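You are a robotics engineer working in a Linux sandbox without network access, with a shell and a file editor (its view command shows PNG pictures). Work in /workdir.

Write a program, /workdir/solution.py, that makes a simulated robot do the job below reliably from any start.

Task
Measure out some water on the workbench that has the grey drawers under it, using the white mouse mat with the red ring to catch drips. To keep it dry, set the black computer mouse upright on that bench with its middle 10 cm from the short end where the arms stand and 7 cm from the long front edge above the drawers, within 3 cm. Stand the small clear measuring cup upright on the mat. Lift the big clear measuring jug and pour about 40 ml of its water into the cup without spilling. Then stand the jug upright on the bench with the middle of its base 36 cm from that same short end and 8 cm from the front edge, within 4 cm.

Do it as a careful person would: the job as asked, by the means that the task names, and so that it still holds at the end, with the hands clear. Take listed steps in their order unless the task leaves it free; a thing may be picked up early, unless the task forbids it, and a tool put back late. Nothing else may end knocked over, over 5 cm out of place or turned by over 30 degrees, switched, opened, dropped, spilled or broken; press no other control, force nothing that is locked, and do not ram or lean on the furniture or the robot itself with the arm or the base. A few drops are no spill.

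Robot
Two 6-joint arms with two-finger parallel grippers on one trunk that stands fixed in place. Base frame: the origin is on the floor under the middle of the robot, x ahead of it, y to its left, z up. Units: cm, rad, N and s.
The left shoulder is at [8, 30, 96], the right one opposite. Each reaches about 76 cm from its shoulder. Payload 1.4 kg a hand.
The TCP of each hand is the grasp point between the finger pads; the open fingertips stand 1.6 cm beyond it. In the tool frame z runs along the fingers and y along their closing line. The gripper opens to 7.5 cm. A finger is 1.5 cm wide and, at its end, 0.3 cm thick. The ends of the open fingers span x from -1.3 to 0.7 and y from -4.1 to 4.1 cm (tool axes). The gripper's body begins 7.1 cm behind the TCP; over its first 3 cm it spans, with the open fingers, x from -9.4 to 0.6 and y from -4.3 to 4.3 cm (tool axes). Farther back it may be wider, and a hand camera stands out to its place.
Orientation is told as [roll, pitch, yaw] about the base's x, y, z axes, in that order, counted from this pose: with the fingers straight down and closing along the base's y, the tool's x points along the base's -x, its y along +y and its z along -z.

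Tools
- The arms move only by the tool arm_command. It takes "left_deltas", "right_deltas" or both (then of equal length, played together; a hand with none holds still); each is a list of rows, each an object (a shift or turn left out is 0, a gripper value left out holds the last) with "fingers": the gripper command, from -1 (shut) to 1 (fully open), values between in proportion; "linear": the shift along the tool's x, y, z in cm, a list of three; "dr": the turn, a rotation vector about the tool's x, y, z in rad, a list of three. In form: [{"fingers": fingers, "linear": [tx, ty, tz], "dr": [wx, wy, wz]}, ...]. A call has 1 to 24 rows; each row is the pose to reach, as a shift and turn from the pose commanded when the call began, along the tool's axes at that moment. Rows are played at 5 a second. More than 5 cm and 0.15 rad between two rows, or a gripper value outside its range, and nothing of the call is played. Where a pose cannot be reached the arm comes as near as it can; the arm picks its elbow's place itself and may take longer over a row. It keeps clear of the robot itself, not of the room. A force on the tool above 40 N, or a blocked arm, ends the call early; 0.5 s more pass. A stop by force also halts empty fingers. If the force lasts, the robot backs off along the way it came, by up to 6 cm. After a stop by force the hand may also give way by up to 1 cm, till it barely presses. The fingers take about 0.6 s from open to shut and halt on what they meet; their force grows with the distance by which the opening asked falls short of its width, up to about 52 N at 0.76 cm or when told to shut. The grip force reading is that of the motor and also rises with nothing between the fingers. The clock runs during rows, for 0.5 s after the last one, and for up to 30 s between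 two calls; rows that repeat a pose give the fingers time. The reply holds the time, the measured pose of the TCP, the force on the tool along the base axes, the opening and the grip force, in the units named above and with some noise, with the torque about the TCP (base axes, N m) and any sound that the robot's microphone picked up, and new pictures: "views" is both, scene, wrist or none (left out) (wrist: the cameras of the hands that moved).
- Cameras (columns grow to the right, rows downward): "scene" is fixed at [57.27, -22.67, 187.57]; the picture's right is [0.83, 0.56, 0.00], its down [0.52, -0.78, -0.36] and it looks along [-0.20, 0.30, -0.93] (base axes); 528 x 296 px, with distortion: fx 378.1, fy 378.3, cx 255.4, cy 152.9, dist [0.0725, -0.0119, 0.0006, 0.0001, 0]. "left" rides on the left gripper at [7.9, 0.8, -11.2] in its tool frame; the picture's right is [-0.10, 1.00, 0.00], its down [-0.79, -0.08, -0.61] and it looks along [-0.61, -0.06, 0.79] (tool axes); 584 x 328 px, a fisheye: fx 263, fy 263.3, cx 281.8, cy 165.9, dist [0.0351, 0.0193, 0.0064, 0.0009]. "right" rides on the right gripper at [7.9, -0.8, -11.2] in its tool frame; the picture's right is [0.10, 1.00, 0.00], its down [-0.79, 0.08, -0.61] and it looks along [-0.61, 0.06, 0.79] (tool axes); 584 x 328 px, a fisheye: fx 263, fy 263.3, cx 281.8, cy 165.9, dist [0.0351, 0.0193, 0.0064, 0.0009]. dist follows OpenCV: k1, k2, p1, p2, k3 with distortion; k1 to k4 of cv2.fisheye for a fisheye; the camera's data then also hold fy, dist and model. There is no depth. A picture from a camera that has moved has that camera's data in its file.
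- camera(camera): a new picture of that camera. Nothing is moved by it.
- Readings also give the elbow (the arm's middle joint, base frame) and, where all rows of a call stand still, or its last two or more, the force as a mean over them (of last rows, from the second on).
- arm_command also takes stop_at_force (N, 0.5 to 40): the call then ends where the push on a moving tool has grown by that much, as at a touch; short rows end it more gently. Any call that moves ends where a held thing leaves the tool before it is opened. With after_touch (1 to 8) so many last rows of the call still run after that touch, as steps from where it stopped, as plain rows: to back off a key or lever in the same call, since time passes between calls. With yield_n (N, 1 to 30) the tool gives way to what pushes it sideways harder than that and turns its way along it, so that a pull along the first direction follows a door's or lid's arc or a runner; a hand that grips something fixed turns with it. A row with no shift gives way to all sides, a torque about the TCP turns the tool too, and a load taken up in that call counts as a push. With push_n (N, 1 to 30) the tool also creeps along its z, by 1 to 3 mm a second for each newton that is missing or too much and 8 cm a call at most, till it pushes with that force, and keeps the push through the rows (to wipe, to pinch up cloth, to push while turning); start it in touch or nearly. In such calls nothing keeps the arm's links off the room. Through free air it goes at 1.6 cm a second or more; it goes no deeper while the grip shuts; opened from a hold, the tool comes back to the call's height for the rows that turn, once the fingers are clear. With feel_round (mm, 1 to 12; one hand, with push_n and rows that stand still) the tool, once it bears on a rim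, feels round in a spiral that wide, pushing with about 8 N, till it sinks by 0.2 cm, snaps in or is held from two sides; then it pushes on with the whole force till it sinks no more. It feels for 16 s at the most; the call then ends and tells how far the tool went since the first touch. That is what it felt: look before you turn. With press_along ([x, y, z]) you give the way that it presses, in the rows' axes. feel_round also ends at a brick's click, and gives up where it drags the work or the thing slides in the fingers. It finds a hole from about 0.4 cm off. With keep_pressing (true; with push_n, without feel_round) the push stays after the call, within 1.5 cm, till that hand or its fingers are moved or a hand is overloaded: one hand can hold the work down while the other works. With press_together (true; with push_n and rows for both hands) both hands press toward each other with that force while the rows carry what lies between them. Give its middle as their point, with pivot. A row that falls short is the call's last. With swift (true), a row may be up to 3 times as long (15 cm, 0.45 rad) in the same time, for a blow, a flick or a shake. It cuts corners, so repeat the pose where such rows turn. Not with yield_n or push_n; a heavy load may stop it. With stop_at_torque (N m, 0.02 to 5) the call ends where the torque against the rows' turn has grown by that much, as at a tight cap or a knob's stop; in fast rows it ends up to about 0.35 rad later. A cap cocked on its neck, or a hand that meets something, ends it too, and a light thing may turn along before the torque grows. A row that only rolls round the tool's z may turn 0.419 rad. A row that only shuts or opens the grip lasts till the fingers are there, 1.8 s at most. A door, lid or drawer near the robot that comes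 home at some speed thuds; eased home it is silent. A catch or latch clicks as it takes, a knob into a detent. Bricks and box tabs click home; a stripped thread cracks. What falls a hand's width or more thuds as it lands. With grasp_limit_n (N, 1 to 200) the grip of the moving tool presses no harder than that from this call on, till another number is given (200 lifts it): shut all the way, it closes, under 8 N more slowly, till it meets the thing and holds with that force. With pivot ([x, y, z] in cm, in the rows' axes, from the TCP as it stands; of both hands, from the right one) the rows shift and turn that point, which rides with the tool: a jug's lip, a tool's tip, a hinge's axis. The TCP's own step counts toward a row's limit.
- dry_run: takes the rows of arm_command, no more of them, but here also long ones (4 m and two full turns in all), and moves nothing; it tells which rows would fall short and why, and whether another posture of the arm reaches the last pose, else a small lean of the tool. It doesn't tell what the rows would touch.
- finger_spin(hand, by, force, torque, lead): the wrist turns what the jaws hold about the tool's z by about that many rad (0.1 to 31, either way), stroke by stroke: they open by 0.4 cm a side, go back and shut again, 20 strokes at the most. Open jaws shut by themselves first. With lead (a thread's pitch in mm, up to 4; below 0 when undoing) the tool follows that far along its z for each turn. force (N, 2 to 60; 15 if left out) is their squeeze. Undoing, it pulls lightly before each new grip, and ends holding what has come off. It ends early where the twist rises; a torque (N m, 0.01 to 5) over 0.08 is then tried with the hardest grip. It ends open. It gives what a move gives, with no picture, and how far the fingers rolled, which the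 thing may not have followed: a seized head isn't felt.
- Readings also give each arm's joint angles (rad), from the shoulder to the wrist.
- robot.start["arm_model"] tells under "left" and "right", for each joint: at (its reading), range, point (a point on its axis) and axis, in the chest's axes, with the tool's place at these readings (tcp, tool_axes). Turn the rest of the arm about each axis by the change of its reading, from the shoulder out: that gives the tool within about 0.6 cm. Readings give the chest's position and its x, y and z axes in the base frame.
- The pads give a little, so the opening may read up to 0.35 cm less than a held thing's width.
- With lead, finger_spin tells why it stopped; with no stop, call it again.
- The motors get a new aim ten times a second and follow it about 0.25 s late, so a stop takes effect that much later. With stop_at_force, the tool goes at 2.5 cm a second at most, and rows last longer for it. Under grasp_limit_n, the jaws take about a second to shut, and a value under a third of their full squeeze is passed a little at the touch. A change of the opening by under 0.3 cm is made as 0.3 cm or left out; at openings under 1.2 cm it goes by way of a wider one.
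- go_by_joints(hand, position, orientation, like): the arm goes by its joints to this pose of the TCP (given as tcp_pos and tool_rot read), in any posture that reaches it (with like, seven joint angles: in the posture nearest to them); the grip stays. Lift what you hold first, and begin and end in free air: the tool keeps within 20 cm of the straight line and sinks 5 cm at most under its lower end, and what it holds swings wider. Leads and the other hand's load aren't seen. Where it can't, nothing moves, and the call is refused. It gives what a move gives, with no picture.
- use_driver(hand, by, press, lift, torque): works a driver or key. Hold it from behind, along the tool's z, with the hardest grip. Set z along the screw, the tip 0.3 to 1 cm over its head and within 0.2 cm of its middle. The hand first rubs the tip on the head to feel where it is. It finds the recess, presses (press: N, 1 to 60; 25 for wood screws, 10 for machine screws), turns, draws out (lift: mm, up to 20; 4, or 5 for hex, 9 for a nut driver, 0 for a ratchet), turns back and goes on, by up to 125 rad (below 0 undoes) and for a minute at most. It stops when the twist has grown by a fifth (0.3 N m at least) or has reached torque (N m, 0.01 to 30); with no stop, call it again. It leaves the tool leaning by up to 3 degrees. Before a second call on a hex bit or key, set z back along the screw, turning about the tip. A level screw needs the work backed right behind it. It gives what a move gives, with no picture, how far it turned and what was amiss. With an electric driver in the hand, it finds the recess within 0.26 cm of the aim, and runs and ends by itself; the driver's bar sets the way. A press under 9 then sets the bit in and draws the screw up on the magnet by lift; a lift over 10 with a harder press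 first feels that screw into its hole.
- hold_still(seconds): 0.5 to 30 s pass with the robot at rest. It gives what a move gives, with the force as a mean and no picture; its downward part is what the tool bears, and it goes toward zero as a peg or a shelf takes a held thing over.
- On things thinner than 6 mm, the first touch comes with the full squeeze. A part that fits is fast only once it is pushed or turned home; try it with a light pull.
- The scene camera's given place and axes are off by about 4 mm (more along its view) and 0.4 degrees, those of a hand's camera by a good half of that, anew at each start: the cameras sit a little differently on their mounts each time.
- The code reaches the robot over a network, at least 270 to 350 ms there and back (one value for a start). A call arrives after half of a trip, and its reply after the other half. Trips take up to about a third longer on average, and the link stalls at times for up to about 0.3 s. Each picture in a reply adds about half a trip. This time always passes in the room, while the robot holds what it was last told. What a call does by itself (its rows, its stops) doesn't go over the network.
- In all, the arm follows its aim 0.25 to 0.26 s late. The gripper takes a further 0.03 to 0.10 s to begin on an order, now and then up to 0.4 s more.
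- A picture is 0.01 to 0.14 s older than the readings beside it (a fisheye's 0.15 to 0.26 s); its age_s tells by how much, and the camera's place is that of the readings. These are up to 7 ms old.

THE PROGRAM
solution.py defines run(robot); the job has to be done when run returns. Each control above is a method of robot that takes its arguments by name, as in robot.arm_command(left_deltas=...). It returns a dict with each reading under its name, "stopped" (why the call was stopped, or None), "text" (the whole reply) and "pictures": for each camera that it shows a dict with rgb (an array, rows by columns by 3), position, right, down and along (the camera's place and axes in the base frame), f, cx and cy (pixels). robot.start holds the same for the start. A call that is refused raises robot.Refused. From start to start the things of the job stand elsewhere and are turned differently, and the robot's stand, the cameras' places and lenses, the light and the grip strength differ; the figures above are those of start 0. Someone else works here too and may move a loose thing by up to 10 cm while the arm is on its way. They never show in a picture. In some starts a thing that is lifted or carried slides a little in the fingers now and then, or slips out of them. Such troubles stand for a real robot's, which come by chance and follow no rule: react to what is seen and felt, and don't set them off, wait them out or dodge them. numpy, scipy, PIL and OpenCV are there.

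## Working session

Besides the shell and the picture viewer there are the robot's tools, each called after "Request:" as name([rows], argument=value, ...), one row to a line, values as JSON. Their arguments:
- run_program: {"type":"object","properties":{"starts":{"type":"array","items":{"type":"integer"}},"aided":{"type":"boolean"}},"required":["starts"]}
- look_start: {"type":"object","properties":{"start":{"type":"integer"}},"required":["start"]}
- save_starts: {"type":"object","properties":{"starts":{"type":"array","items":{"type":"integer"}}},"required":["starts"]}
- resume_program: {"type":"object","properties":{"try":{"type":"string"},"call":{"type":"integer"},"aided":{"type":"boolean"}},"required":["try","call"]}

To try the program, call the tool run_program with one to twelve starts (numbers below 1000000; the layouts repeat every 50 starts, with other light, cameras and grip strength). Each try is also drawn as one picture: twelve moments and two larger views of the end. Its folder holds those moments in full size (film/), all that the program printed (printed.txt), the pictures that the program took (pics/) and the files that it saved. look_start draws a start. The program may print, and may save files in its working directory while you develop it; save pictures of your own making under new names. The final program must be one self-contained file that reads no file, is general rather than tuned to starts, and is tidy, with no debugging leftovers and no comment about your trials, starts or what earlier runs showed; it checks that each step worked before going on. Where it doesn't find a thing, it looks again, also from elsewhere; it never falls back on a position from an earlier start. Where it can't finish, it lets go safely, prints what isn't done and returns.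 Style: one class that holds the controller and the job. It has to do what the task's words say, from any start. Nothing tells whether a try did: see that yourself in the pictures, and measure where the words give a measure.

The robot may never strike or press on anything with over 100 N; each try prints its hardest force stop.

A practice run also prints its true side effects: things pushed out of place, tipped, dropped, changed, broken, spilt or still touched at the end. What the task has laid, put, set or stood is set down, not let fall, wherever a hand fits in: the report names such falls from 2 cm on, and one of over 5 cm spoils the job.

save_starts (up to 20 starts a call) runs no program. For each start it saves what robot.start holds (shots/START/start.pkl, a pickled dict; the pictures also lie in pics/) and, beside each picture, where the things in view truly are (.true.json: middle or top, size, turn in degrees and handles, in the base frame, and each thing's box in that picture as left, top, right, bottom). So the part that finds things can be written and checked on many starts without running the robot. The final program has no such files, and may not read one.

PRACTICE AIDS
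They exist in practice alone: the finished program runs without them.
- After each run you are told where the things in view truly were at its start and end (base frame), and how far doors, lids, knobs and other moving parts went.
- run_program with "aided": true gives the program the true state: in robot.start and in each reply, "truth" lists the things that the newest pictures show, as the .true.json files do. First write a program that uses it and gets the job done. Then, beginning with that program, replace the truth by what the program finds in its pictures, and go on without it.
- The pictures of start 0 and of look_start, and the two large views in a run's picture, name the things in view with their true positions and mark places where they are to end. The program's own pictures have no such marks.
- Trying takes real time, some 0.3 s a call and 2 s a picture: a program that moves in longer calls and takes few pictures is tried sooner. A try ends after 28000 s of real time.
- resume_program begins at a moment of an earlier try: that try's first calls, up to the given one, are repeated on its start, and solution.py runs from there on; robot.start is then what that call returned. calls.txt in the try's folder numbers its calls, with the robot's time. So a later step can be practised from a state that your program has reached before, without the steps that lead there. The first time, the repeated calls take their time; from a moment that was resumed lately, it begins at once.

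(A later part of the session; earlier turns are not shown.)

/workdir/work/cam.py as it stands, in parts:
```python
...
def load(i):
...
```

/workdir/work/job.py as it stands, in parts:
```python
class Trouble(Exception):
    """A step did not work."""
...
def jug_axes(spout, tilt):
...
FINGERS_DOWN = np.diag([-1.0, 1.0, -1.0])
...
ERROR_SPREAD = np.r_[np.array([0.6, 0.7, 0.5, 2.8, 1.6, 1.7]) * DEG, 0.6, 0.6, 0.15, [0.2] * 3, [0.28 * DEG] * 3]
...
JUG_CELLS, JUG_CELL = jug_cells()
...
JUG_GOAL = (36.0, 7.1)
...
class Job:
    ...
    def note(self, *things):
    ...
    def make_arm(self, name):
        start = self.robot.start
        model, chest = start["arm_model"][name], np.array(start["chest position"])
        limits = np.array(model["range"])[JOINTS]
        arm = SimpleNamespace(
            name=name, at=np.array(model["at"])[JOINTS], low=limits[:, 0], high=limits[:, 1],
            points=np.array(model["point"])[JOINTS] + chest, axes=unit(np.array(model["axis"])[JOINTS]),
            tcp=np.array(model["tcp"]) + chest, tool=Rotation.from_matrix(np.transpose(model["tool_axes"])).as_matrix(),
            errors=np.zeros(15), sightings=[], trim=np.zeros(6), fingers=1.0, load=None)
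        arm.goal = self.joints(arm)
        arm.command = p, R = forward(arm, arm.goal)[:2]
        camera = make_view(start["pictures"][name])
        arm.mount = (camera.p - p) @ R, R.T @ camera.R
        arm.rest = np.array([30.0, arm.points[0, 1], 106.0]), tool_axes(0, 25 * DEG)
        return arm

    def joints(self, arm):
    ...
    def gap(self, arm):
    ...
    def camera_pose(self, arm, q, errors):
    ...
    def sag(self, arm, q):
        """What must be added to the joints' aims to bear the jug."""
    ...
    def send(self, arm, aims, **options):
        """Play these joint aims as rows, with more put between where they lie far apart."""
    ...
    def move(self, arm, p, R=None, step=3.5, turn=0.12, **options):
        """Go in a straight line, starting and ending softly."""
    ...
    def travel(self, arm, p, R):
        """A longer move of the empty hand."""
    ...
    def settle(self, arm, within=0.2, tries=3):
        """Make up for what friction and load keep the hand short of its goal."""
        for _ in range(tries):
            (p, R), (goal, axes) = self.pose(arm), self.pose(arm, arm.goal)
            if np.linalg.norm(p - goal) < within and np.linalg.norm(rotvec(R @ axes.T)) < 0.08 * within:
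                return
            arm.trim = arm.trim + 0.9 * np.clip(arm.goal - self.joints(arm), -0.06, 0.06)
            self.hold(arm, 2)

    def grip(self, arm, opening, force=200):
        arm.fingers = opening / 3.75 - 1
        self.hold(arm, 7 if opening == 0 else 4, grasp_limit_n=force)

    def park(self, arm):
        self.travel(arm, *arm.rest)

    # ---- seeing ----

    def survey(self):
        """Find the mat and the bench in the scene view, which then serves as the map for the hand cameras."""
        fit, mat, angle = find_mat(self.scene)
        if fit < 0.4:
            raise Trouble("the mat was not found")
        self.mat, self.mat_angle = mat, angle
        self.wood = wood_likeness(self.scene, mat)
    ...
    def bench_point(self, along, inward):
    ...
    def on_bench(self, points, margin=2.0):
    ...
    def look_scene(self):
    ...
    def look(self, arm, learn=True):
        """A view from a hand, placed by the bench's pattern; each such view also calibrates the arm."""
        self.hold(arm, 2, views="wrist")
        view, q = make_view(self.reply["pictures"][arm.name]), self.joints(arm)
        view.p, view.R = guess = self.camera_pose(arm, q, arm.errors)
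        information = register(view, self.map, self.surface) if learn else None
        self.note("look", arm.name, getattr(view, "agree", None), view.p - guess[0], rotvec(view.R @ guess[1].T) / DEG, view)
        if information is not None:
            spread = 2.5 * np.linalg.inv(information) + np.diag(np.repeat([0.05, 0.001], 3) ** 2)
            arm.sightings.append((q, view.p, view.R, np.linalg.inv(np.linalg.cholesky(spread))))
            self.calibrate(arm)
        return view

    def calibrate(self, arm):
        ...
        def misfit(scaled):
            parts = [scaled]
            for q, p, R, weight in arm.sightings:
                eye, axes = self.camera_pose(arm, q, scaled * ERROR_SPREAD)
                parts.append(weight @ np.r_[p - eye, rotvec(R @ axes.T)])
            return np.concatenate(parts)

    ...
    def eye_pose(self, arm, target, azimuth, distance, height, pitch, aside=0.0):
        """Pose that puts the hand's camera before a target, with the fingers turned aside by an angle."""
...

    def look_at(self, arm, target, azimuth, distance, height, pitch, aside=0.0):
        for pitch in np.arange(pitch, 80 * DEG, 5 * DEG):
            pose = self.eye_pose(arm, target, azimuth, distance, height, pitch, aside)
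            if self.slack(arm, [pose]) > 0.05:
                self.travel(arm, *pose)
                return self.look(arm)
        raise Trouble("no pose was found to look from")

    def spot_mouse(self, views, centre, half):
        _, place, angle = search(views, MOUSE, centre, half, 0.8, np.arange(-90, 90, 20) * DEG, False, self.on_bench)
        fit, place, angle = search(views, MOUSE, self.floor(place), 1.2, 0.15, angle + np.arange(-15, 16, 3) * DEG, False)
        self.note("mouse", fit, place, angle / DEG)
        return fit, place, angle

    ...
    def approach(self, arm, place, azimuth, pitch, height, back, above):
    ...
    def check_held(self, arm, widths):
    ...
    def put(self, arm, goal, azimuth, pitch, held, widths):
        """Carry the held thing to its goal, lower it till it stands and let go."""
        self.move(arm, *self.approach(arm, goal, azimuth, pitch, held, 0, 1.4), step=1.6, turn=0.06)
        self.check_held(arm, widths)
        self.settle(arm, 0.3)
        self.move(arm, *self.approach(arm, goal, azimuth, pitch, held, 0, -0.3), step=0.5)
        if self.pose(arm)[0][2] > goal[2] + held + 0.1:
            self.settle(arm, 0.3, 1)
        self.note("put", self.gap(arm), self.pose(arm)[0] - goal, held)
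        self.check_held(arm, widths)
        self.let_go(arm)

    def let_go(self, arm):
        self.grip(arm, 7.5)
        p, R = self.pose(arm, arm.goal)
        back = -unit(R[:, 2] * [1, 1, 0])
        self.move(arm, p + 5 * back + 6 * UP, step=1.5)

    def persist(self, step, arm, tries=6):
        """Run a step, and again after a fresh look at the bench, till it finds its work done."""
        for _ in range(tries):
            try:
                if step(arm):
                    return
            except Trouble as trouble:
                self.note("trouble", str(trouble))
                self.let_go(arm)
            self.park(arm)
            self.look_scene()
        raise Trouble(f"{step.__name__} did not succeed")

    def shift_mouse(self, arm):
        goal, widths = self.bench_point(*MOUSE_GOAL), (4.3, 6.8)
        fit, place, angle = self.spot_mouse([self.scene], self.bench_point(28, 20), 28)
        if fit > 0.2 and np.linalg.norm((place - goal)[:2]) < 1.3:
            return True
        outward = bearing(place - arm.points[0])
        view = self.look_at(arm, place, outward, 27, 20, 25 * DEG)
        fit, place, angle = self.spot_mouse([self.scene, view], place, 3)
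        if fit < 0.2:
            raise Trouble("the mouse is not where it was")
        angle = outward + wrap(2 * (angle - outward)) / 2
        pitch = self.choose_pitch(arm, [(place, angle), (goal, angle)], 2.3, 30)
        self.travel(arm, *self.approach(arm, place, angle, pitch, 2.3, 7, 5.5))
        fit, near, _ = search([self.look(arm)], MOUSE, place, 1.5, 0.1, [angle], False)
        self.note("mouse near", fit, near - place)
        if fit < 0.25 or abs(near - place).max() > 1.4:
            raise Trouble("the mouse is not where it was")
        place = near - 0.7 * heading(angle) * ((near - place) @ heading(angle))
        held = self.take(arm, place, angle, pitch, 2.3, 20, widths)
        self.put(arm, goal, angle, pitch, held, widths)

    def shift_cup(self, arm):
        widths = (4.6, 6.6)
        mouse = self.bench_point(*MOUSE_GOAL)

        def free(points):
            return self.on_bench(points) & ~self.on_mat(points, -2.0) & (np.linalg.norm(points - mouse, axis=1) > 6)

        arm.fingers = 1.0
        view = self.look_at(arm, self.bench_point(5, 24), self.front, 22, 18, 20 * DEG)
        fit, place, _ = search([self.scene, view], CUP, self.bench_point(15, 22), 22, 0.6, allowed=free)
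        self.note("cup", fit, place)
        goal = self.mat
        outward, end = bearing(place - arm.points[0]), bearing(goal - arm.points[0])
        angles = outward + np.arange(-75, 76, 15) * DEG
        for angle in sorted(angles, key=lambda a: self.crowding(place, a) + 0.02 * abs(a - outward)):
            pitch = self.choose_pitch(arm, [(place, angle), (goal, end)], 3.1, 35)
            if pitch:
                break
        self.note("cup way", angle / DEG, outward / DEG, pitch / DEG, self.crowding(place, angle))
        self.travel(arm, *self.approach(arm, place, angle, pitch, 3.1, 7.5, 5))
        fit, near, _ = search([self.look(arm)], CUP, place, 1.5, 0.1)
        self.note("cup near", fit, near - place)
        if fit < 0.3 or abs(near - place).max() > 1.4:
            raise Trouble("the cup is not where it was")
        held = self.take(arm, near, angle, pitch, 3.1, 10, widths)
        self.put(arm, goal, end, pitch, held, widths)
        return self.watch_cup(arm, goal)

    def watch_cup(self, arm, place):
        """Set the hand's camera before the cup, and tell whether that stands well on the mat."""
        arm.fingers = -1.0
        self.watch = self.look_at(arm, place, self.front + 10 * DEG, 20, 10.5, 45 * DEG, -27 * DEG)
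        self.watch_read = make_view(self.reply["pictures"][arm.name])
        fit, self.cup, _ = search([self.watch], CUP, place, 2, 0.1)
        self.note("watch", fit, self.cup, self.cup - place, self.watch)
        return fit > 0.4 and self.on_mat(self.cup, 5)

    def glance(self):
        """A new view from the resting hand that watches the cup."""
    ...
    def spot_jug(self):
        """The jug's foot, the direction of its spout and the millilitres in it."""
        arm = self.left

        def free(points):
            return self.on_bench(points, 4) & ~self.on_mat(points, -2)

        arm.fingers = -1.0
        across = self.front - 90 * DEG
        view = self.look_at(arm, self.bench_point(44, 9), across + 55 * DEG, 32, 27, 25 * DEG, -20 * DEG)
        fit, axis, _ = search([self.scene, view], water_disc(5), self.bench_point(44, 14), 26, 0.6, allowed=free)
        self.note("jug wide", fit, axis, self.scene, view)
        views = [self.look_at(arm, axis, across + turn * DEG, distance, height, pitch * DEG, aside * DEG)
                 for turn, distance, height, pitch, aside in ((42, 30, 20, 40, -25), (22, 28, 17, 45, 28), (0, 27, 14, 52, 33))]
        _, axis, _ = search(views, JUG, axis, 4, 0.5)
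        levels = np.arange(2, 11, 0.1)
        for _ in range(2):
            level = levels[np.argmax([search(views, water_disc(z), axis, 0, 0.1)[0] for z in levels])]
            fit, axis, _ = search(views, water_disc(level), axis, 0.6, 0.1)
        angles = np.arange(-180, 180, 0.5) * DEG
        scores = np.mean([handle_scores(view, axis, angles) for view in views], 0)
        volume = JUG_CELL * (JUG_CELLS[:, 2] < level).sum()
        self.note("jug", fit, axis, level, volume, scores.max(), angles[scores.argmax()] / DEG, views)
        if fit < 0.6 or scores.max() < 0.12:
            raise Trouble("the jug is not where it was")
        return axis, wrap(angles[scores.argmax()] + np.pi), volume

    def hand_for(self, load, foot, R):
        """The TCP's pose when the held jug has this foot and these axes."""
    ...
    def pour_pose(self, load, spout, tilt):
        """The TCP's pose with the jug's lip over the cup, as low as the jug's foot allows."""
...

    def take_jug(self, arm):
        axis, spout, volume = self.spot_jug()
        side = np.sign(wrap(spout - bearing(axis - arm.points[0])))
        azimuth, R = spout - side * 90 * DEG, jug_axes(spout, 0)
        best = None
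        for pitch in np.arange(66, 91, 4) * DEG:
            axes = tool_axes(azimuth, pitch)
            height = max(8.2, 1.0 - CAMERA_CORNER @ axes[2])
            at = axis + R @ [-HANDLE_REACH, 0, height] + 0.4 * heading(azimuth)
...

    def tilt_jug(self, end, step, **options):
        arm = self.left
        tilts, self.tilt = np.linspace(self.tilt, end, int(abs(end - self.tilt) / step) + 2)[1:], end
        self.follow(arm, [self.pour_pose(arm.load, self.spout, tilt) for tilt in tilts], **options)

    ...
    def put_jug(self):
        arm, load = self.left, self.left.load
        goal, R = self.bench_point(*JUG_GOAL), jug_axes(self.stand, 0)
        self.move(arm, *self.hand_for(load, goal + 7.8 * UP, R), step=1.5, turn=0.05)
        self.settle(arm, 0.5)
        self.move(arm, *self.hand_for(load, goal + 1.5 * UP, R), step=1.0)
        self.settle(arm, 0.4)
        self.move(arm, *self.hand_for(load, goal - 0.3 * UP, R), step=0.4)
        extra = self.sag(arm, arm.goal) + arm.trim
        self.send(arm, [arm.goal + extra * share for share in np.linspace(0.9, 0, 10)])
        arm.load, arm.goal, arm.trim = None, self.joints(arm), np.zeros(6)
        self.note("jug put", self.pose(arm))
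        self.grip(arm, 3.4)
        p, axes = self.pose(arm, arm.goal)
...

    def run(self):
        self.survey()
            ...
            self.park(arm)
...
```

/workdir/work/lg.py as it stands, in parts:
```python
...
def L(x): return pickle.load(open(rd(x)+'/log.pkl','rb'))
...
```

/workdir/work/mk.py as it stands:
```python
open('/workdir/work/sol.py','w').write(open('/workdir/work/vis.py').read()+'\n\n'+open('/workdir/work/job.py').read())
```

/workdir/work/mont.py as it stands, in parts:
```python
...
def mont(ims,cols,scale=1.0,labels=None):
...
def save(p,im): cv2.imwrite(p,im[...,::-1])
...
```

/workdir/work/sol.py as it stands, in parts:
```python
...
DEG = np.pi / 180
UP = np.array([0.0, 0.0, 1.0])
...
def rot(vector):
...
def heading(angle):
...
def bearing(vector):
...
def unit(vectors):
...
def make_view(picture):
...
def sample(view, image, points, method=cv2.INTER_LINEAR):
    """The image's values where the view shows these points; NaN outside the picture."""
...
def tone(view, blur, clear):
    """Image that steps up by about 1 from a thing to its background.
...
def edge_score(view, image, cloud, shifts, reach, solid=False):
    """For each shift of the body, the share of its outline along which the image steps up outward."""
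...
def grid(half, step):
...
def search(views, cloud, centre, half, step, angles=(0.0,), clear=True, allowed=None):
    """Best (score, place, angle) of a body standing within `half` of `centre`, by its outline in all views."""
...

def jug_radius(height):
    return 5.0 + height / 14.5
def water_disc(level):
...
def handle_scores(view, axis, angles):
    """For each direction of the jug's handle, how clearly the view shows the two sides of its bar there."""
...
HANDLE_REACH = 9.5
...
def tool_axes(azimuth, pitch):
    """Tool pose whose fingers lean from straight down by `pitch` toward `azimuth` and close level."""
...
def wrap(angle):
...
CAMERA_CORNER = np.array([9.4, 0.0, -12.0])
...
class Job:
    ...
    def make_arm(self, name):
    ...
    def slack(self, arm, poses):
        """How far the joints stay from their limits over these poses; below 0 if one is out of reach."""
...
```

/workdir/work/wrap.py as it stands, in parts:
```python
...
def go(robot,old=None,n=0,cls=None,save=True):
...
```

Request:
resume_program(try="014_start5", call=62, aided=true)

```text
start 5: the program ran to its end; ended at 252 s after 83 calls; force stops 0; side effects: none; picture: runs/016_start5/film.png
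truly, at the start (base frame, cm): computer mouse middle [49.6, 4.9, 94.2], turned -117.0 degrees; workbench right end top [36.1, 4.9, 92.0], turned -135.0 degrees; measuring cup middle [37.8, -9.1, 94.5], turned 164.0 degrees; mouse pad middle [54.2, 1.8, 92.1], turned -115.0 degrees; measuring jug middle [58.0, 27.4, 99.2], turned -129.0 degrees; workbench middle [113.1, 50.6, 46.0], turned -135.0 degrees; degreaser can middle [60.1, -26.5, 101.4], turned -75.0 degrees; workshop sign middle [63.8, -15.3, 104.4], turned -132.0 degrees
truly, at the end (base frame, cm): computer mouse middle [33.3, 2.3, 93.9], turned -117.0 degrees; workbench right end top [36.1, 4.9, 92.0], turned -135.0 degrees; measuring cup middle [54.3, 2.0, 94.8], turned 161.0 degrees; mouse pad middle [54.2, 1.8, 92.1], turned -115.0 degrees; measuring jug middle [59.4, 26.9, 99.2], turned -97.0 degrees; workbench middle [113.1, 50.6, 46.0], turned -135.0 degrees; workshop sign middle [63.8, -15.3, 104.4], turned -132.0 degrees; degreaser can middle [60.1, -26.5, 101.4], turned -75.0 degrees; brake bleed syringe middle [90.0, -13.5, 100.8], turned -135.0 degrees; top chest drawer middle [75.7, 22.4, 73.7], slid to 0.0 (shut 0.0, open 38.0); tied diagnostic lead hank middle [83.0, -19.5, 118.7], turned -84.0 degrees; second chest drawer middle [75.7, 22.4, 67.6], slid to 0.0 (shut 0.0, open 38.0); flat screwdriver middle [92.9, -8.6, 113.4], turned -45.0 degrees; charger lead middle [95.7, 8.8, 100.9]
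truly, parts that move: gear shifter turns from 0 (shut) to 60 (open) degrees: 0 at the start, 0 to 0 on the way, 0 at the end; rear brake lever turns from 0 (shut) to 13 (open) degrees: -0 at the start, -0 to -0 on the way, -0 at the end; top chest drawer slides from 0 (shut) to 380 (open) mm: 0 at the start, 0 to 0 on the way, 0 at the end; second chest drawer slides from 0 (shut) to 380 (open) mm: 0 at the start, 0 to 0 on the way, 0 at the end; third chest drawer slides from 0 (shut) to 380 (open) mm: 0 at the start, 0 to 0 on the way, 0 at the end
```

```bash
cd /workdir/work; grep -A8 " T \|Trace" ../runs/016_start5/notes.txt | cut -c1-170
```

```text
67 t132 T 76 7.00 0.20 0
68 t132 T in bar moved [0.36 0.03 0.  ] dyaw 1.00 skew now -1.23 tilt 0 bar in tool [-0.91  0.04 -0.01] 3.39
70 t135 T shut bar moved [0.56 0.58 0.2 ] dyaw 2.00 skew now -1.92 tilt 1 bar in tool [-0.96  0.56  0.01] 0.96
75 t143 T up bar moved [0.57 0.72 3.2 ] dyaw 3.00 skew now -2.92 tilt 1 bar in tool [-0.61  0.69 -0.01] 0.96
77 t146 T down bar moved [0.42 0.6  0.7 ] dyaw 3.00 skew now -2.73 tilt 1 bar in tool [-0.64  0.58 -0.02] 0.96
80 t152 T open bar moved [0.39 0.31 0.  ] dyaw 2.00 skew now -2.00 tilt 0 bar in tool [-0.65  0.45  0.02] 3.35
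82 t155 T out bar moved [0.39 0.31 0.  ] dyaw 2.00 skew now -2.10 tilt 0 bar in tool [-2.84  0.45  5.61] 3.35
88 t164 T 76 7.00 0.20 10
89 t164 T in bar moved [0. 0. 0.] dyaw 0.00 skew now 10.20 tilt 0 bar in tool [-1.01 -0.12 -0.35] 3.35
91 t166 T shut bar moved [0.26 0.58 0.3 ] dyaw 4.00 skew now 5.74 tilt 2 bar in tool [-1.02  0.58 -0.3 ] 0.97
95 t174 T up bar moved [0.31 0.49 3.2 ] dyaw 4.00 skew now 5.84 tilt 2 bar in tool [-0.78  0.5  -0.29] 0.96
97 t177 T down bar moved [0.49 0.59 1.4 ] dyaw 4.00 skew now 5.94 tilt 2 bar in tool [-0.81  0.54 -0.25] 0.96
100 t183 T open bar moved [0.18 0.09 0.  ] dyaw 4.00 skew now 5.22 tilt 0 bar in tool [-0.65  0.36 -0.19] 3.35
102 t186 T out bar moved [0.18 0.09 0.  ] dyaw 4.00 skew now 5.91 tilt 0 bar in tool [-2.18  0.24  5.35] 3.35
109 t196 T 72 6.20 0.20 -10
110 t196 T in bar moved [3.29 1.02 0.  ] dyaw 11.00 skew now -21.07 tilt 0 bar in tool [-2.28  0.96  2.37] 3.35
112 t199 T shut bar moved [3.29 1.02 0.  ] dyaw 11.00 skew now -20.41 tilt 0 bar in tool [-2.25  0.76  2.28] 0.00
118 t208 T up bar moved [4.29 1.27 0.  ] dyaw 16.00 skew now -25.55 tilt 0 bar in tool [0.86 1.08 4.25] 0.00
120 t212 T down bar moved [4.29 1.27 0.  ] dyaw 16.00 skew now -25.68 tilt 0 bar in tool [-2.57  1.17  3.24] 0.00
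123 t217 T open bar moved [4.29 1.27 0.  ] dyaw 16.00 skew now -28.37 tilt 0 bar in tool [-8.17  1.8   2.41] 3.40
125 t220 T out bar moved [4.29 1.27 0.  ] dyaw 16.00 skew now -28.77 tilt 0 bar in tool [-10.42   1.48   7.68] 3.40
131 t229 T 84 8.90 0.00 0
132 t229 T in bar moved [0. 0. 0.] dyaw 0.00 skew now 0.55 tilt 0 bar in tool [ 0.95 -0.15 -0.09] 3.40
134 t232 T shut bar moved [0.07 0.44 0.  ] dyaw 0.00 skew now -0.09 tilt 0 bar in tool [ 0.94  0.62 -0.04] 0.99
138 t239 T up bar moved [0.01 0.32 2.9 ] dyaw 5.00 skew now -4.97 tilt 3 bar in tool [ 1.36  0.51 -0.18] 0.95
140 t242 T down bar moved [0.1  0.35 1.3 ] dyaw 5.00 skew now -4.95 tilt 1 bar in tool [ 1.16  0.54 -0.16] 0.95
143 t248 T open bar moved [0.82 0.04 0.  ] dyaw 10.00 skew now -10.20 tilt 0 bar in tool [1.3  0.4  0.79] 3.45
145 t251 T out bar moved [0.82 0.04 0.  ] dyaw 10.00 skew now -10.12 tilt 0 bar in tool [-0.51  0.44  6.56] 3.45
```

```bash
cd /workdir/work
cat > tf.py <<'E'
import sys
from lg import *; from mont import *; import sol,wrap
from sol import *
ims=[];lab=[]
for run in ('012_start0','014_start5','014_start12','014_start3','014_start22'):
    g=L(run)
    j=Job.__new__(Job); j.robot=SimpleNamespace(start=g['start']); j.reply=g['start']
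    for h in ('left','right'):
        arm=j.make_arm(h)
        err=[n[3] for n in g['notes'] if n[1]=='errors' and n[2]==h]
        for k,(n,kw,r) in enumerate(g['calls']):
            if h in r.get('pictures',{}) and r.get(h+'_finger_gap',9)<0.1: break
        v=make_view(r['pictures'][h]); v.p,v.R=arm.mount
        Y,Z=np.meshgrid(np.arange(-3,3,0.025),np.arange(3,-3,-0.025))
        im=sample(v,v.rgb.astype(np.float32),np.dstack([0*Y+0.6,Y,Z]))
        im=np.nan_to_num(im).astype(np.uint8); im[:,120]=(0,255,0); im[56]=(0,255,0)
        ims.append(im); lab.append(run[4:]+h[0]); print(run,h,err[-1][9:12] if err else '',arm.mount[0])
save('a.png',mont(ims,5,1,lab))
E
python tf.py
```

```text
012_start0 left  [  7.98   0.71 -11.23]
012_start0 right  [  7.93  -0.83 -11.2 ]
014_start5 left [-0.02 -0.    0.12] [  7.96   0.85 -11.25]
014_start5 right [ 0.02  0.16 -0.08] [  8.03  -0.8  -11.25]
014_start12 left [-0.06  0.02  0.01] [  7.99   0.75 -11.28]
014_start12 right [ 0.08  0.15 -0.1 ] [  7.88  -0.83 -11.27]
014_start3 left [ 0.1   0.05 -0.29] [  7.89   0.71 -11.24]
014_start3 right [ 0.06  0.06 -0.03] [  7.88  -0.8  -11.17]
014_start22 left [-0.12  0.28 -0.15] [  8.07   0.74 -11.26]
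014_start22 right [ 0.4   0.02 -0.35] [  7.97  -0.88 -11.21]
```

View /workdir/work/a.png

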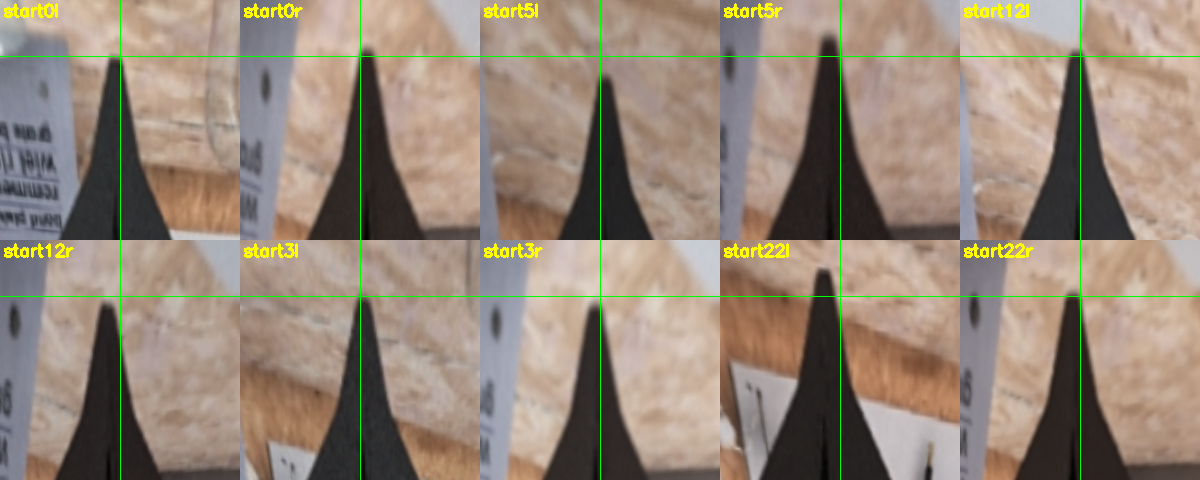

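```bash
cd /workdir/work; cat > tj.py <<'E'
import json,glob,pickle,sys
from sol import *
np.set_printoptions(precision=2,suppress=True,linewidth=250)
def truth(i):
    out={}
    for f in glob.glob(f'/workdir/shots/{i}/pics/*.true.json'):
        d=json.load(open(f)); d=d if isinstance(d,list) else d.get('things',d)
        for t in d: out[t['name']]=t
    return out
if __name__=='__main__':
  for i in range(50):
    t=truth(i); s=pickle.load(open(f'/workdir/shots/{i}/start.pkl','rb'))
    j=Job.__new__(Job); j.robot=SimpleNamespace(start=s); j.reply=s; arm=j.make_arm('left')
    corner=np.array(t['mouse pad']['centre'])-[32.53,2.66,0.1]
    if 'measuring jug' not in t: print(i,'none'); continue
    g=t['measuring jug']; spout=g['yaw']*DEG+np.pi; axis=np.r_[(g['centre']+1.5*heading(spout))[:2],92]
    side=np.sign(wrap(spout-bearing(axis-arm.points[0]))); res=[]
    for skew in (3,0):
        az=spout-side*(90-skew)*DEG
        for pitch in range(74,97,2):
            R=tool_axes(az,pitch*DEG); H=0.8-CAMERA_CORNER@R[2]; at=axis-9.65*heading(spout)+H*UP+0.2*heading(az)
            if j.slack(arm,[(at-7*heading(az),R),(at,R),(at+2.5*UP,R)])>0.04: break
        res.append(pitch)
    uv=(axis-corner)@rot(45*DEG*UP); hv=(axis-9.5*heading(spout)-corner)@rot(45*DEG*UP)
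    print(i,'N' if side>0 else 'F',f"{uv[0]:.0f},{-uv[1]:.1f} h{-hv[1]:.1f} y{corner[1]:.0f}",*res,end=' | ')
E
python tj.py
```

```text
0 N 44,6.1 h6.1 y-1 74 74 | 1 N 44,6.1 h6.1 y-1 74 74 | 2 N 44,6.1 h6.1 y-1 74 74 | 3 F 40,5.6 h4.3 y-1 74 74 | 4 N 44,6.0 h6.0 y-8 74 74 | 5 N 47,5.5 h6.5 y-1 74 74 | 6 F 48,5.1 h5.4 y-1 74 74 | 7 N 44,6.1 h6.1 y-1 74 74 | 8 N 44,6.1 h6.1 y-1 74 74 | 9 N 44,6.1 h6.1 y-1 74 74 | 10 N 44,6.1 h6.1 y-1 74 74 | 11 N 46,5.6 h6.1 y-1 74 74 | 12 F 49,5.7 h6.0 y-1 74 74 | 13 N 50,7.0 h7.1 y-1 74 74 | 14 N 44,6.1 h6.1 y-1 74 74 | 15 N 44,6.1 h6.1 y-1 74 74 | 16 N 44,6.1 h6.1 y-1 74 74 | 17 F 41,5.0 h5.2 y-1 74 74 | 18 N 44,6.1 h6.1 y-1 74 74 | 19 N 50,5.7 h4.7 y-1 74 74 | 20 N 44,6.1 h6.1 y-1 74 74 | 21 N 47,5.9 h6.4 y-1 74 74 | 22 F 52,5.7 h7.0 y-8 82 78 | 23 N 44,6.1 h6.1 y-1 74 74 | 24 N 44,6.1 h6.1 y-1 74 74 | 25 N 44,6.1 h6.1 y-1 74 74 | 26 N 44,6.1 h6.1 y-1 74 74 | 27 F 42,5.0 h6.5 y-1 74 74 | 28 N 44,6.1 h6.1 y-1 74 74 | 29 N 47,5.2 h6.9 y-1 74 74 | 30 F 49,6.0 h7.0 y-1 78 74 | 31 N 46,6.4 h6.4 y-1 74 74 | 32 N 44,6.1 h6.1 y-1 74 74 | 33 N 44,6.1 h6.1 y-1 74 74 | 34 N 44,6.1 h6.1 y-1 74 74 | 35 N 47,4.9 h6.3 y-1 74 74 | 36 N 44,6.1 h6.1 y-1 74 74 | 37 F 39,5.5 h6.6 y-1 74 74 | 38 N 41,4.5 h4.6 y-1 74 74 | 39 N 44,6.0 h6.0 y-8 74 74 | 40 N 44,6.1 h6.1 y-1 74 74 | 41 N 44,6.1 h6.1 y-1 74 74 | 42 F 40,5.4 h4.4 y-1 74 74 | 43 N 44,6.1 h6.1 y-1 74 74 | 44 N 51,5.0 h5.5 y-1 74 74 | 45 N 44,6.1 h6.1 y-1 74 74 | 46 F 49,5.7 h6.5 y-1 76 74 | 47 N 43,6.3 h5.2 y-1 74 74 | 48 F 48,5.1 h4.4 y-1 74 74 | 49 N 44,6.1 h6.1 y-1 74 74 | 
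```

```bash
cd /workdir/work; python - <<'E'
s=open('vis.py').read()
s=s.replace('''def jug_radius(height):''','''FINGER = np.array([[x, y, z] for z, thick, top in ((1.6, 0.17, -1.3), (-1.0, 0.6, -3.5)) for x in (top, 0.7) for y in (0, thick)])
FINGERTIP = np.array([0.7, 0.0, 1.6])


def find_fingers(view, gap):
    """For a view placed in the tool's frame: how well the fingers' ends fit, and how far off they appear."""
    image, shifts = tone(view, 0.6, False), grid(1.0, 0.05)[:, ::-1]
    scores = sum(edge_score(view, image, (FINGER + [0, gap / 2, 0]) * [1, side, 1], shifts, 0.12) for side in (-1, 1)) / 2
    return scores.max(), shifts[scores.argmax()]


def jug_radius(height):''')
open('vis.py','w').write(s)
E
python mk.py; cat > tf2.py <<'E'
import sys
from lg import *; from mont import *; import sol,wrap
from sol import *
for run in ('012_start0','014_start5','014_start12','014_start3','014_start22'):
    g=L(run)
    j=Job.__new__(Job); j.robot=SimpleNamespace(start=g['start']); j.reply=g['start']
    for h in ('left','right'):
        arm=j.make_arm(h); out=[]
        for k,(n,kw,r) in enumerate(g['calls']):
            if h in r.get('pictures',{}) and h+'_finger_gap' in r and len(out)<6:
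                v=make_view(r['pictures'][h]); v.p,v.R=arm.mount
                f,d=find_fingers(v,r[h+'_finger_gap']); out.append(f"g{r[h+'_finger_gap']:.0f} {f:.2f} {d[1]:.2f},{d[2]:.2f}")
        print(run[4:],h[0],' | '.join(out))
E
python tf2.py
```

```text
start0 l g8 0.51 -0.15,-0.55 | g8 0.52 -0.15,-0.50 | g0 0.18 -0.10,-0.20 | g0 0.16 -0.15,-0.15 | g0 0.18 -0.15,-0.20 | g3 0.48 -0.15,-0.25
start0 r g8 0.45 0.15,-0.50 | g8 0.45 0.15,-0.50 | g0 0.19 0.15,-0.05 | g0 0.19 0.15,-0.05 | g0 0.19 0.15,-0.05 | g0 0.19 0.15,-0.05
start5 l g8 0.43 0.15,-0.90 | g8 0.46 0.10,-1.00 | g0 0.19 0.15,-0.70 | g0 0.19 0.15,-0.70 | g0 0.16 0.15,-0.65 | g0 0.16 0.10,-0.70
start5 r g8 0.21 -0.65,0.20 | g8 0.22 -0.65,0.25 | g8 0.22 -0.65,0.10 | g8 0.22 -0.65,0.35 | g0 0.19 -0.30,0.25
start12 l g8 0.27 0.10,-0.65 | g8 0.29 0.10,-0.65 | g0 0.19 -0.10,-0.05 | g0 0.19 -0.10,-0.05 | g0 0.15 -0.10,0.00 | g0 0.19 -0.05,0.00
start12 r g8 0.32 -0.45,-0.60 | g8 0.25 -0.30,-1.00 | g0 0.19 -0.35,-0.35
start3 l g8 0.45 0.10,-0.50 | g8 0.45 0.10,-0.50 | g0 0.18 0.05,-0.25 | g0 0.18 0.10,-0.20 | g0 0.17 0.05,-0.25 | g0 0.19 0.10,-0.20
start3 r g8 0.35 -0.20,-0.60 | g8 0.29 -0.20,-0.50 | g0 0.19 -0.15,-0.45
start22 l g7 0.27 -0.10,0.35 | g7 0.25 -0.10,0.50 | g0 0.19 -0.40,0.50 | g0 0.19 -0.40,0.50 | g0 0.18 -0.40,0.55 | g0 0.15 -0.40,0.40
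start22 r g7 0.49 -0.20,-0.50 | g7 0.48 -0.15,-0.25 | g7 0.49 -0.20,-0.55 | g7 0.39 -0.20,-0.40 | g0 0.19 -0.20,-0.10
```

```bash
cd /workdir/work; python - <<'E'
s=open('vis.py').read()
a=s.index('FINGER = '); b=s.index('def jug_radius')
s=s[:a]+'''FINGERS = np.array([[x, side * thick, z] for z, thick, top in ((1.6, 0.17, -1.3), (-1.0, 0.6, -3.5))
                    for x in (top, 0.7) for side in (-1, 1)])
FINGERTIP = np.array([0.7, 0.0, 1.6])


def find_fingertip(view):
    """For a view placed in the tool's frame: how well the shut fingers fit, and the direction of their tip."""
    shifts = grid(1.2, 0.04)[:, ::-1]
    scores = edge_score(view, tone(view, 0.6, False), FINGERS, shifts, 0.12)
    return scores.max(), unit((FINGERTIP + shifts[scores.argmax()] - view.p) @ view.R)


'''+s[b:]
open('vis.py','w').write(s)
s=open('job.py').read()
def rep(a,b,n=1):
    global s
    assert s.count(a)>=1,a
    s=s.replace(a,b)
def between(a,b,new):
    global s
    i=s.index(a); k=s.index(b,i); s=s[:i]+new+s[k:]
rep("sightings=[], trim","sightings=[], tip=(0.3, None), trim")
rep('''            arm.trim = arm.trim + 0.9 * np.clip(arm.goal - self.joints(arm), -0.06, 0.06)
''','''            lag = arm.goal - self.joints(arm)
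            arm.trim = arm.trim + 0.9 * lag / max(abs(lag).max() / 0.1, 1)
''')
between("    def park(self","    # ---- seeing",'''    def lower(self, arm, p, R):
        """Go down toward this pose till the hand is there or what it holds bears it."""
        self.move(arm, p, R, step=0.4)
        z, idle = self.pose(arm)[0][2], 0
        while z > p[2] and idle < 2:
            self.move(arm, self.pose(arm, arm.goal)[0] - 0.35 * UP)
            before, z = z, self.pose(arm)[0][2]
            idle = idle + 1 if before - z < 0.1 else 0
        if idle:
            self.move(arm, self.pose(arm, arm.goal)[0] + 0.35 * idle * UP)

    def park(self, arm):
        """Go to the resting pose, and command it anew in case a row has fallen short."""
        self.travel(arm, *arm.rest)
        p, R = arm.command
        angles = Rotation.from_matrix(R @ FINGERS_DOWN).as_euler("xyz")
        self.reply = self.robot.go_by_joints(hand=arm.name, position=p.tolist(), orientation=angles.tolist(),
                                             like=list(self.reply[arm.name + "_joint angles"]))

''')
rep('''        view, q = make_view(self.reply["pictures"][arm.name]), self.joints(arm)
''','''        view, q = make_view(self.reply["pictures"][arm.name]), self.joints(arm)
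        if self.gap(arm) < 0.2:
            view.p, view.R = arm.mount
            arm.tip = max(arm.tip, find_fingertip(view), key=lambda found: found[0])
            self.note("tip", arm.name, *find_fingertip(view))
''')
rep('''            parts = [scaled]
''','''            parts, errors = [scaled], scaled * ERROR_SPREAD
            if arm.tip[1] is not None:
                tip = unit((FINGERTIP - arm.mount[0] - errors[9:12]) @ rot(errors[12:]) @ arm.mount[1])
                parts.append((tip - arm.tip[1]) / 0.004)
''')
rep("self.camera_pose(arm, q, scaled * ERROR_SPREAD)","self.camera_pose(arm, q, errors)")
between("    def look_at(self","    def spot_mouse",'''    def look_at(self, arm, target, azimuth, distance, height, pitch, aside=0.0):
        """Look at a target from about this pose; the fingers may lean more, or turn toward the arm's line."""
        inward = np.sign(wrap(bearing(target - arm.points[0]) - azimuth - aside))
        for lean, turn in sorted(np.ndindex(6, 4), key=sum):
            pose = self.eye_pose(arm, target, azimuth, distance, height, pitch + 5 * DEG * lean, aside + 7 * DEG * inward * turn)
            if self.slack(arm, [pose]) > 0.05:
                self.travel(arm, *pose)
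                return self.look(arm)
        raise Trouble("no pose was found to look from")

''')
between("        self.move(arm, *self.approach(arm, goal, azimuth, pitch, held, 0, -0.3)","        self.note(\"put\"",'''        self.lower(arm, *self.approach(arm, goal, azimuth, pitch, held, 0, 0))
''')
between("    def let_go(self","    def persist",'''    def let_go(self, arm):
        """Open the fingers and draw them back from whatever is between them."""
        self.grip(arm, min(self.gap(arm) + 2.0, 7.5))
        p, R = self.pose(arm, arm.goal)
        self.move(arm, p - 7 * R[:, 2], step=1.2)
        self.move(arm, p - 10 * R[:, 2] + 4 * UP, step=2.5)

''')
rep('''        view = self.look_at(arm, place, outward, 27, 20, 25 * DEG)
''','''        arm.fingers = -1.0
        view = self.look_at(arm, place, outward, 27, 20, 25 * DEG, 20 * DEG)
        arm.fingers = 1.0
''')
rep('''        arm.fingers = 1.0
        view = self.look_at(arm, self.bench_point(5, 24), self.front, 22, 18, 20 * DEG)
''','''        for arm.fingers in (-1.0, 1.0):
            view = self.look_at(arm, self.bench_point(5, 24), self.front, 22, 18, 20 * DEG)
''')
rep("if fit < 0.3 or abs(near - place).max() > 1.4:","if fit < 0.22 or abs(near - place).max() > 1.4:")
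rep("return axis, wrap(angles[scores.argmax()] + np.pi), volume","return axis, wrap(angles[scores.argmax()] + np.pi), level")
between("    def take_jug","    def tilt_jug",'''    def plan_grip(self, arm, axis, spout, side):
        """The pose in which the hand grips the jug's handle from the side, as low as its camera allows."""
        for pitch, skew in sorted(((p, s) for p in range(74, 93, 2) for s in (3, 0)), key=lambda way: way[0] - 2 * way[1]):
            azimuth = spout - side * (90 - skew) * DEG
            R = tool_axes(azimuth, pitch * DEG)
            bar = axis - (HANDLE_REACH + 0.15) * heading(spout) + 0.2 * heading(azimuth)
            height = 0.9 - CAMERA_CORNER @ R[2]
            if not self.on_bench(bar - 8.5 * heading(azimuth), 0):
                height = min(height, 7.5)
            p = bar + height * UP
            if self.slack(arm, [(p - 7 * heading(azimuth), R), (p, R), (p + 3 * UP, R)]) > 0.04:
                self.note("grip plan", pitch, skew, height)
                return p, R
        raise Trouble("the jug's handle is out of reach")

    def take_jug(self, arm):
        axis, spout, level = self.spot_jug()
        side = np.sign(wrap(spout - bearing(axis - arm.points[0])))
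        view = self.look_at(arm, axis, spout - side * 64 * DEG, 22, 13, 54 * DEG, -side * 26 * DEG)
        fit, near, _ = search([view], water_disc(level), axis, 1.5, 0.1)
        angles = spout + np.pi + np.arange(-30, 31, 1) * DEG
        self.note("jug near", fit, (near - axis) @ rot(spout * UP), handle_scores(view, axis, angles)[::5])
        if fit < 0.45 or abs(near - axis).max() > 1.4:
            raise Trouble("the jug is not where it was")
        p, R = self.plan_grip(arm, near, spout, side)
        arm.fingers = 3.3 / 3.75 - 1
        for back, step, within in ((7, 2.0, 0.5), (3.5, 1.0, 0.2), (1.2, 0.8, 0.2), (0, 0.8, 0.25)):
            self.move(arm, p - back * unit(R[:, 2] * [1, 1, 0]), R, step=step)
            self.settle(arm, within)
        self.grip(arm, 0)
        self.check_held(arm, (0.6, 1.8))
        held, axes = self.pose(arm)
        volume = JUG_CELL * (JUG_CELLS[:, 2] < level).sum()
        load = arm.load = SimpleNamespace(p=(near - held) @ axes, R=axes.T @ jug_axes(spout, 0), volume=volume)
        self.note("jug taken", self.gap(arm), held - p, load, self.look_scene())
        self.send(arm, [arm.goal + arm.trim + share * self.sag(arm, arm.goal) for share in np.linspace(0.1, 0.9, 8)])
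        self.move(arm, held + 3 * UP, axes, step=0.5)
        self.settle(arm, 0.5)
        self.stand = self.front + (0 if side > 0 else np.pi)
        self.move(arm, *self.hand_for(load, self.bench_point(*JUG_GOAL) + 7.8 * UP, jug_axes(self.stand, 0)), step=1.2, turn=0.04)
        self.settle(arm, 0.5)
        self.check_held(arm, (0.6, 1.8))
        self.note("carried", self.glance(), self.look(arm, False))
        pours = self.front + (np.arange(-35, 1, 5) if side > 0 else np.arange(-115, -175, -5)) * DEG
        self.spout = max(pours, key=lambda pour: min(0.15, self.slack(arm, [self.pour_pose(load, pour, t * DEG) for t in (0, 25, 45, 65)])))
        self.note("spout", self.spout / DEG)
        return True

''')
between("        self.move(arm, *self.hand_for(load, goal - 0.3","    def run(self",'''        self.lower(arm, *self.hand_for(load, goal, R))
        self.send(arm, [arm.goal + arm.trim + share * self.sag(arm, arm.goal) for share in np.linspace(0.9, 0, 10)])
        arm.load = None
        self.note("jug put", self.pose(arm), self.look_scene())
        self.let_go(arm)

''')
open('job.py','w').write(s)
E
python mk.py; cat > ../solution.py <<'E'
import sys
sys.path.insert(0,'/workdir/work')
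import wrap
def run(robot): wrap.go(robot)
E
python - <<'E'
from lg import *; import sol,wrap
from sol import *
for run in ('014_start5','014_start22'):
    g=L(run)
    j=Job.__new__(Job); j.robot=SimpleNamespace(start=g['start']); j.reply=g['start']
    for h in ('left','right'):
        arm=j.make_arm(h); out=[]
        for k,(n,kw,r) in enumerate(g['calls']):
            if h in r.get('pictures',{}) and r.get(h+'_finger_gap',9)<0.2 and len(out)<6:
                v=make_view(r['pictures'][h]); v.p,v.R=arm.mount
                f,d=find_fingertip(v); out.append(f"{f:.2f} {d*14.6}")
        print(run[4:],h[0],' | '.join(out))
E
```

```text
start5 l 0.34 [-0.   -1.75 14.49] | 0.33 [-0.   -1.73 14.5 ] | 0.29 [-0.   -1.77 14.49] | 0.29 [-0.   -1.75 14.49] | 0.34 [-0.   -1.77 14.49] | 0.34 [-0.   -1.77 14.49]
start5 r 0.34 [-0.17 -2.14 14.44]
start22 l 0.35 [-0.37 -2.18 14.43] | 0.34 [-0.37 -2.16 14.43] | 0.32 [-0.37 -2.2  14.43] | 0.28 [-0.37 -2.14 14.44] | 0.35 [-0.37 -2.18 14.43] | 0.34 [-0.37 -2.16 14.43]
start22 r 0.34 [-0.01 -1.96 14.47]
```

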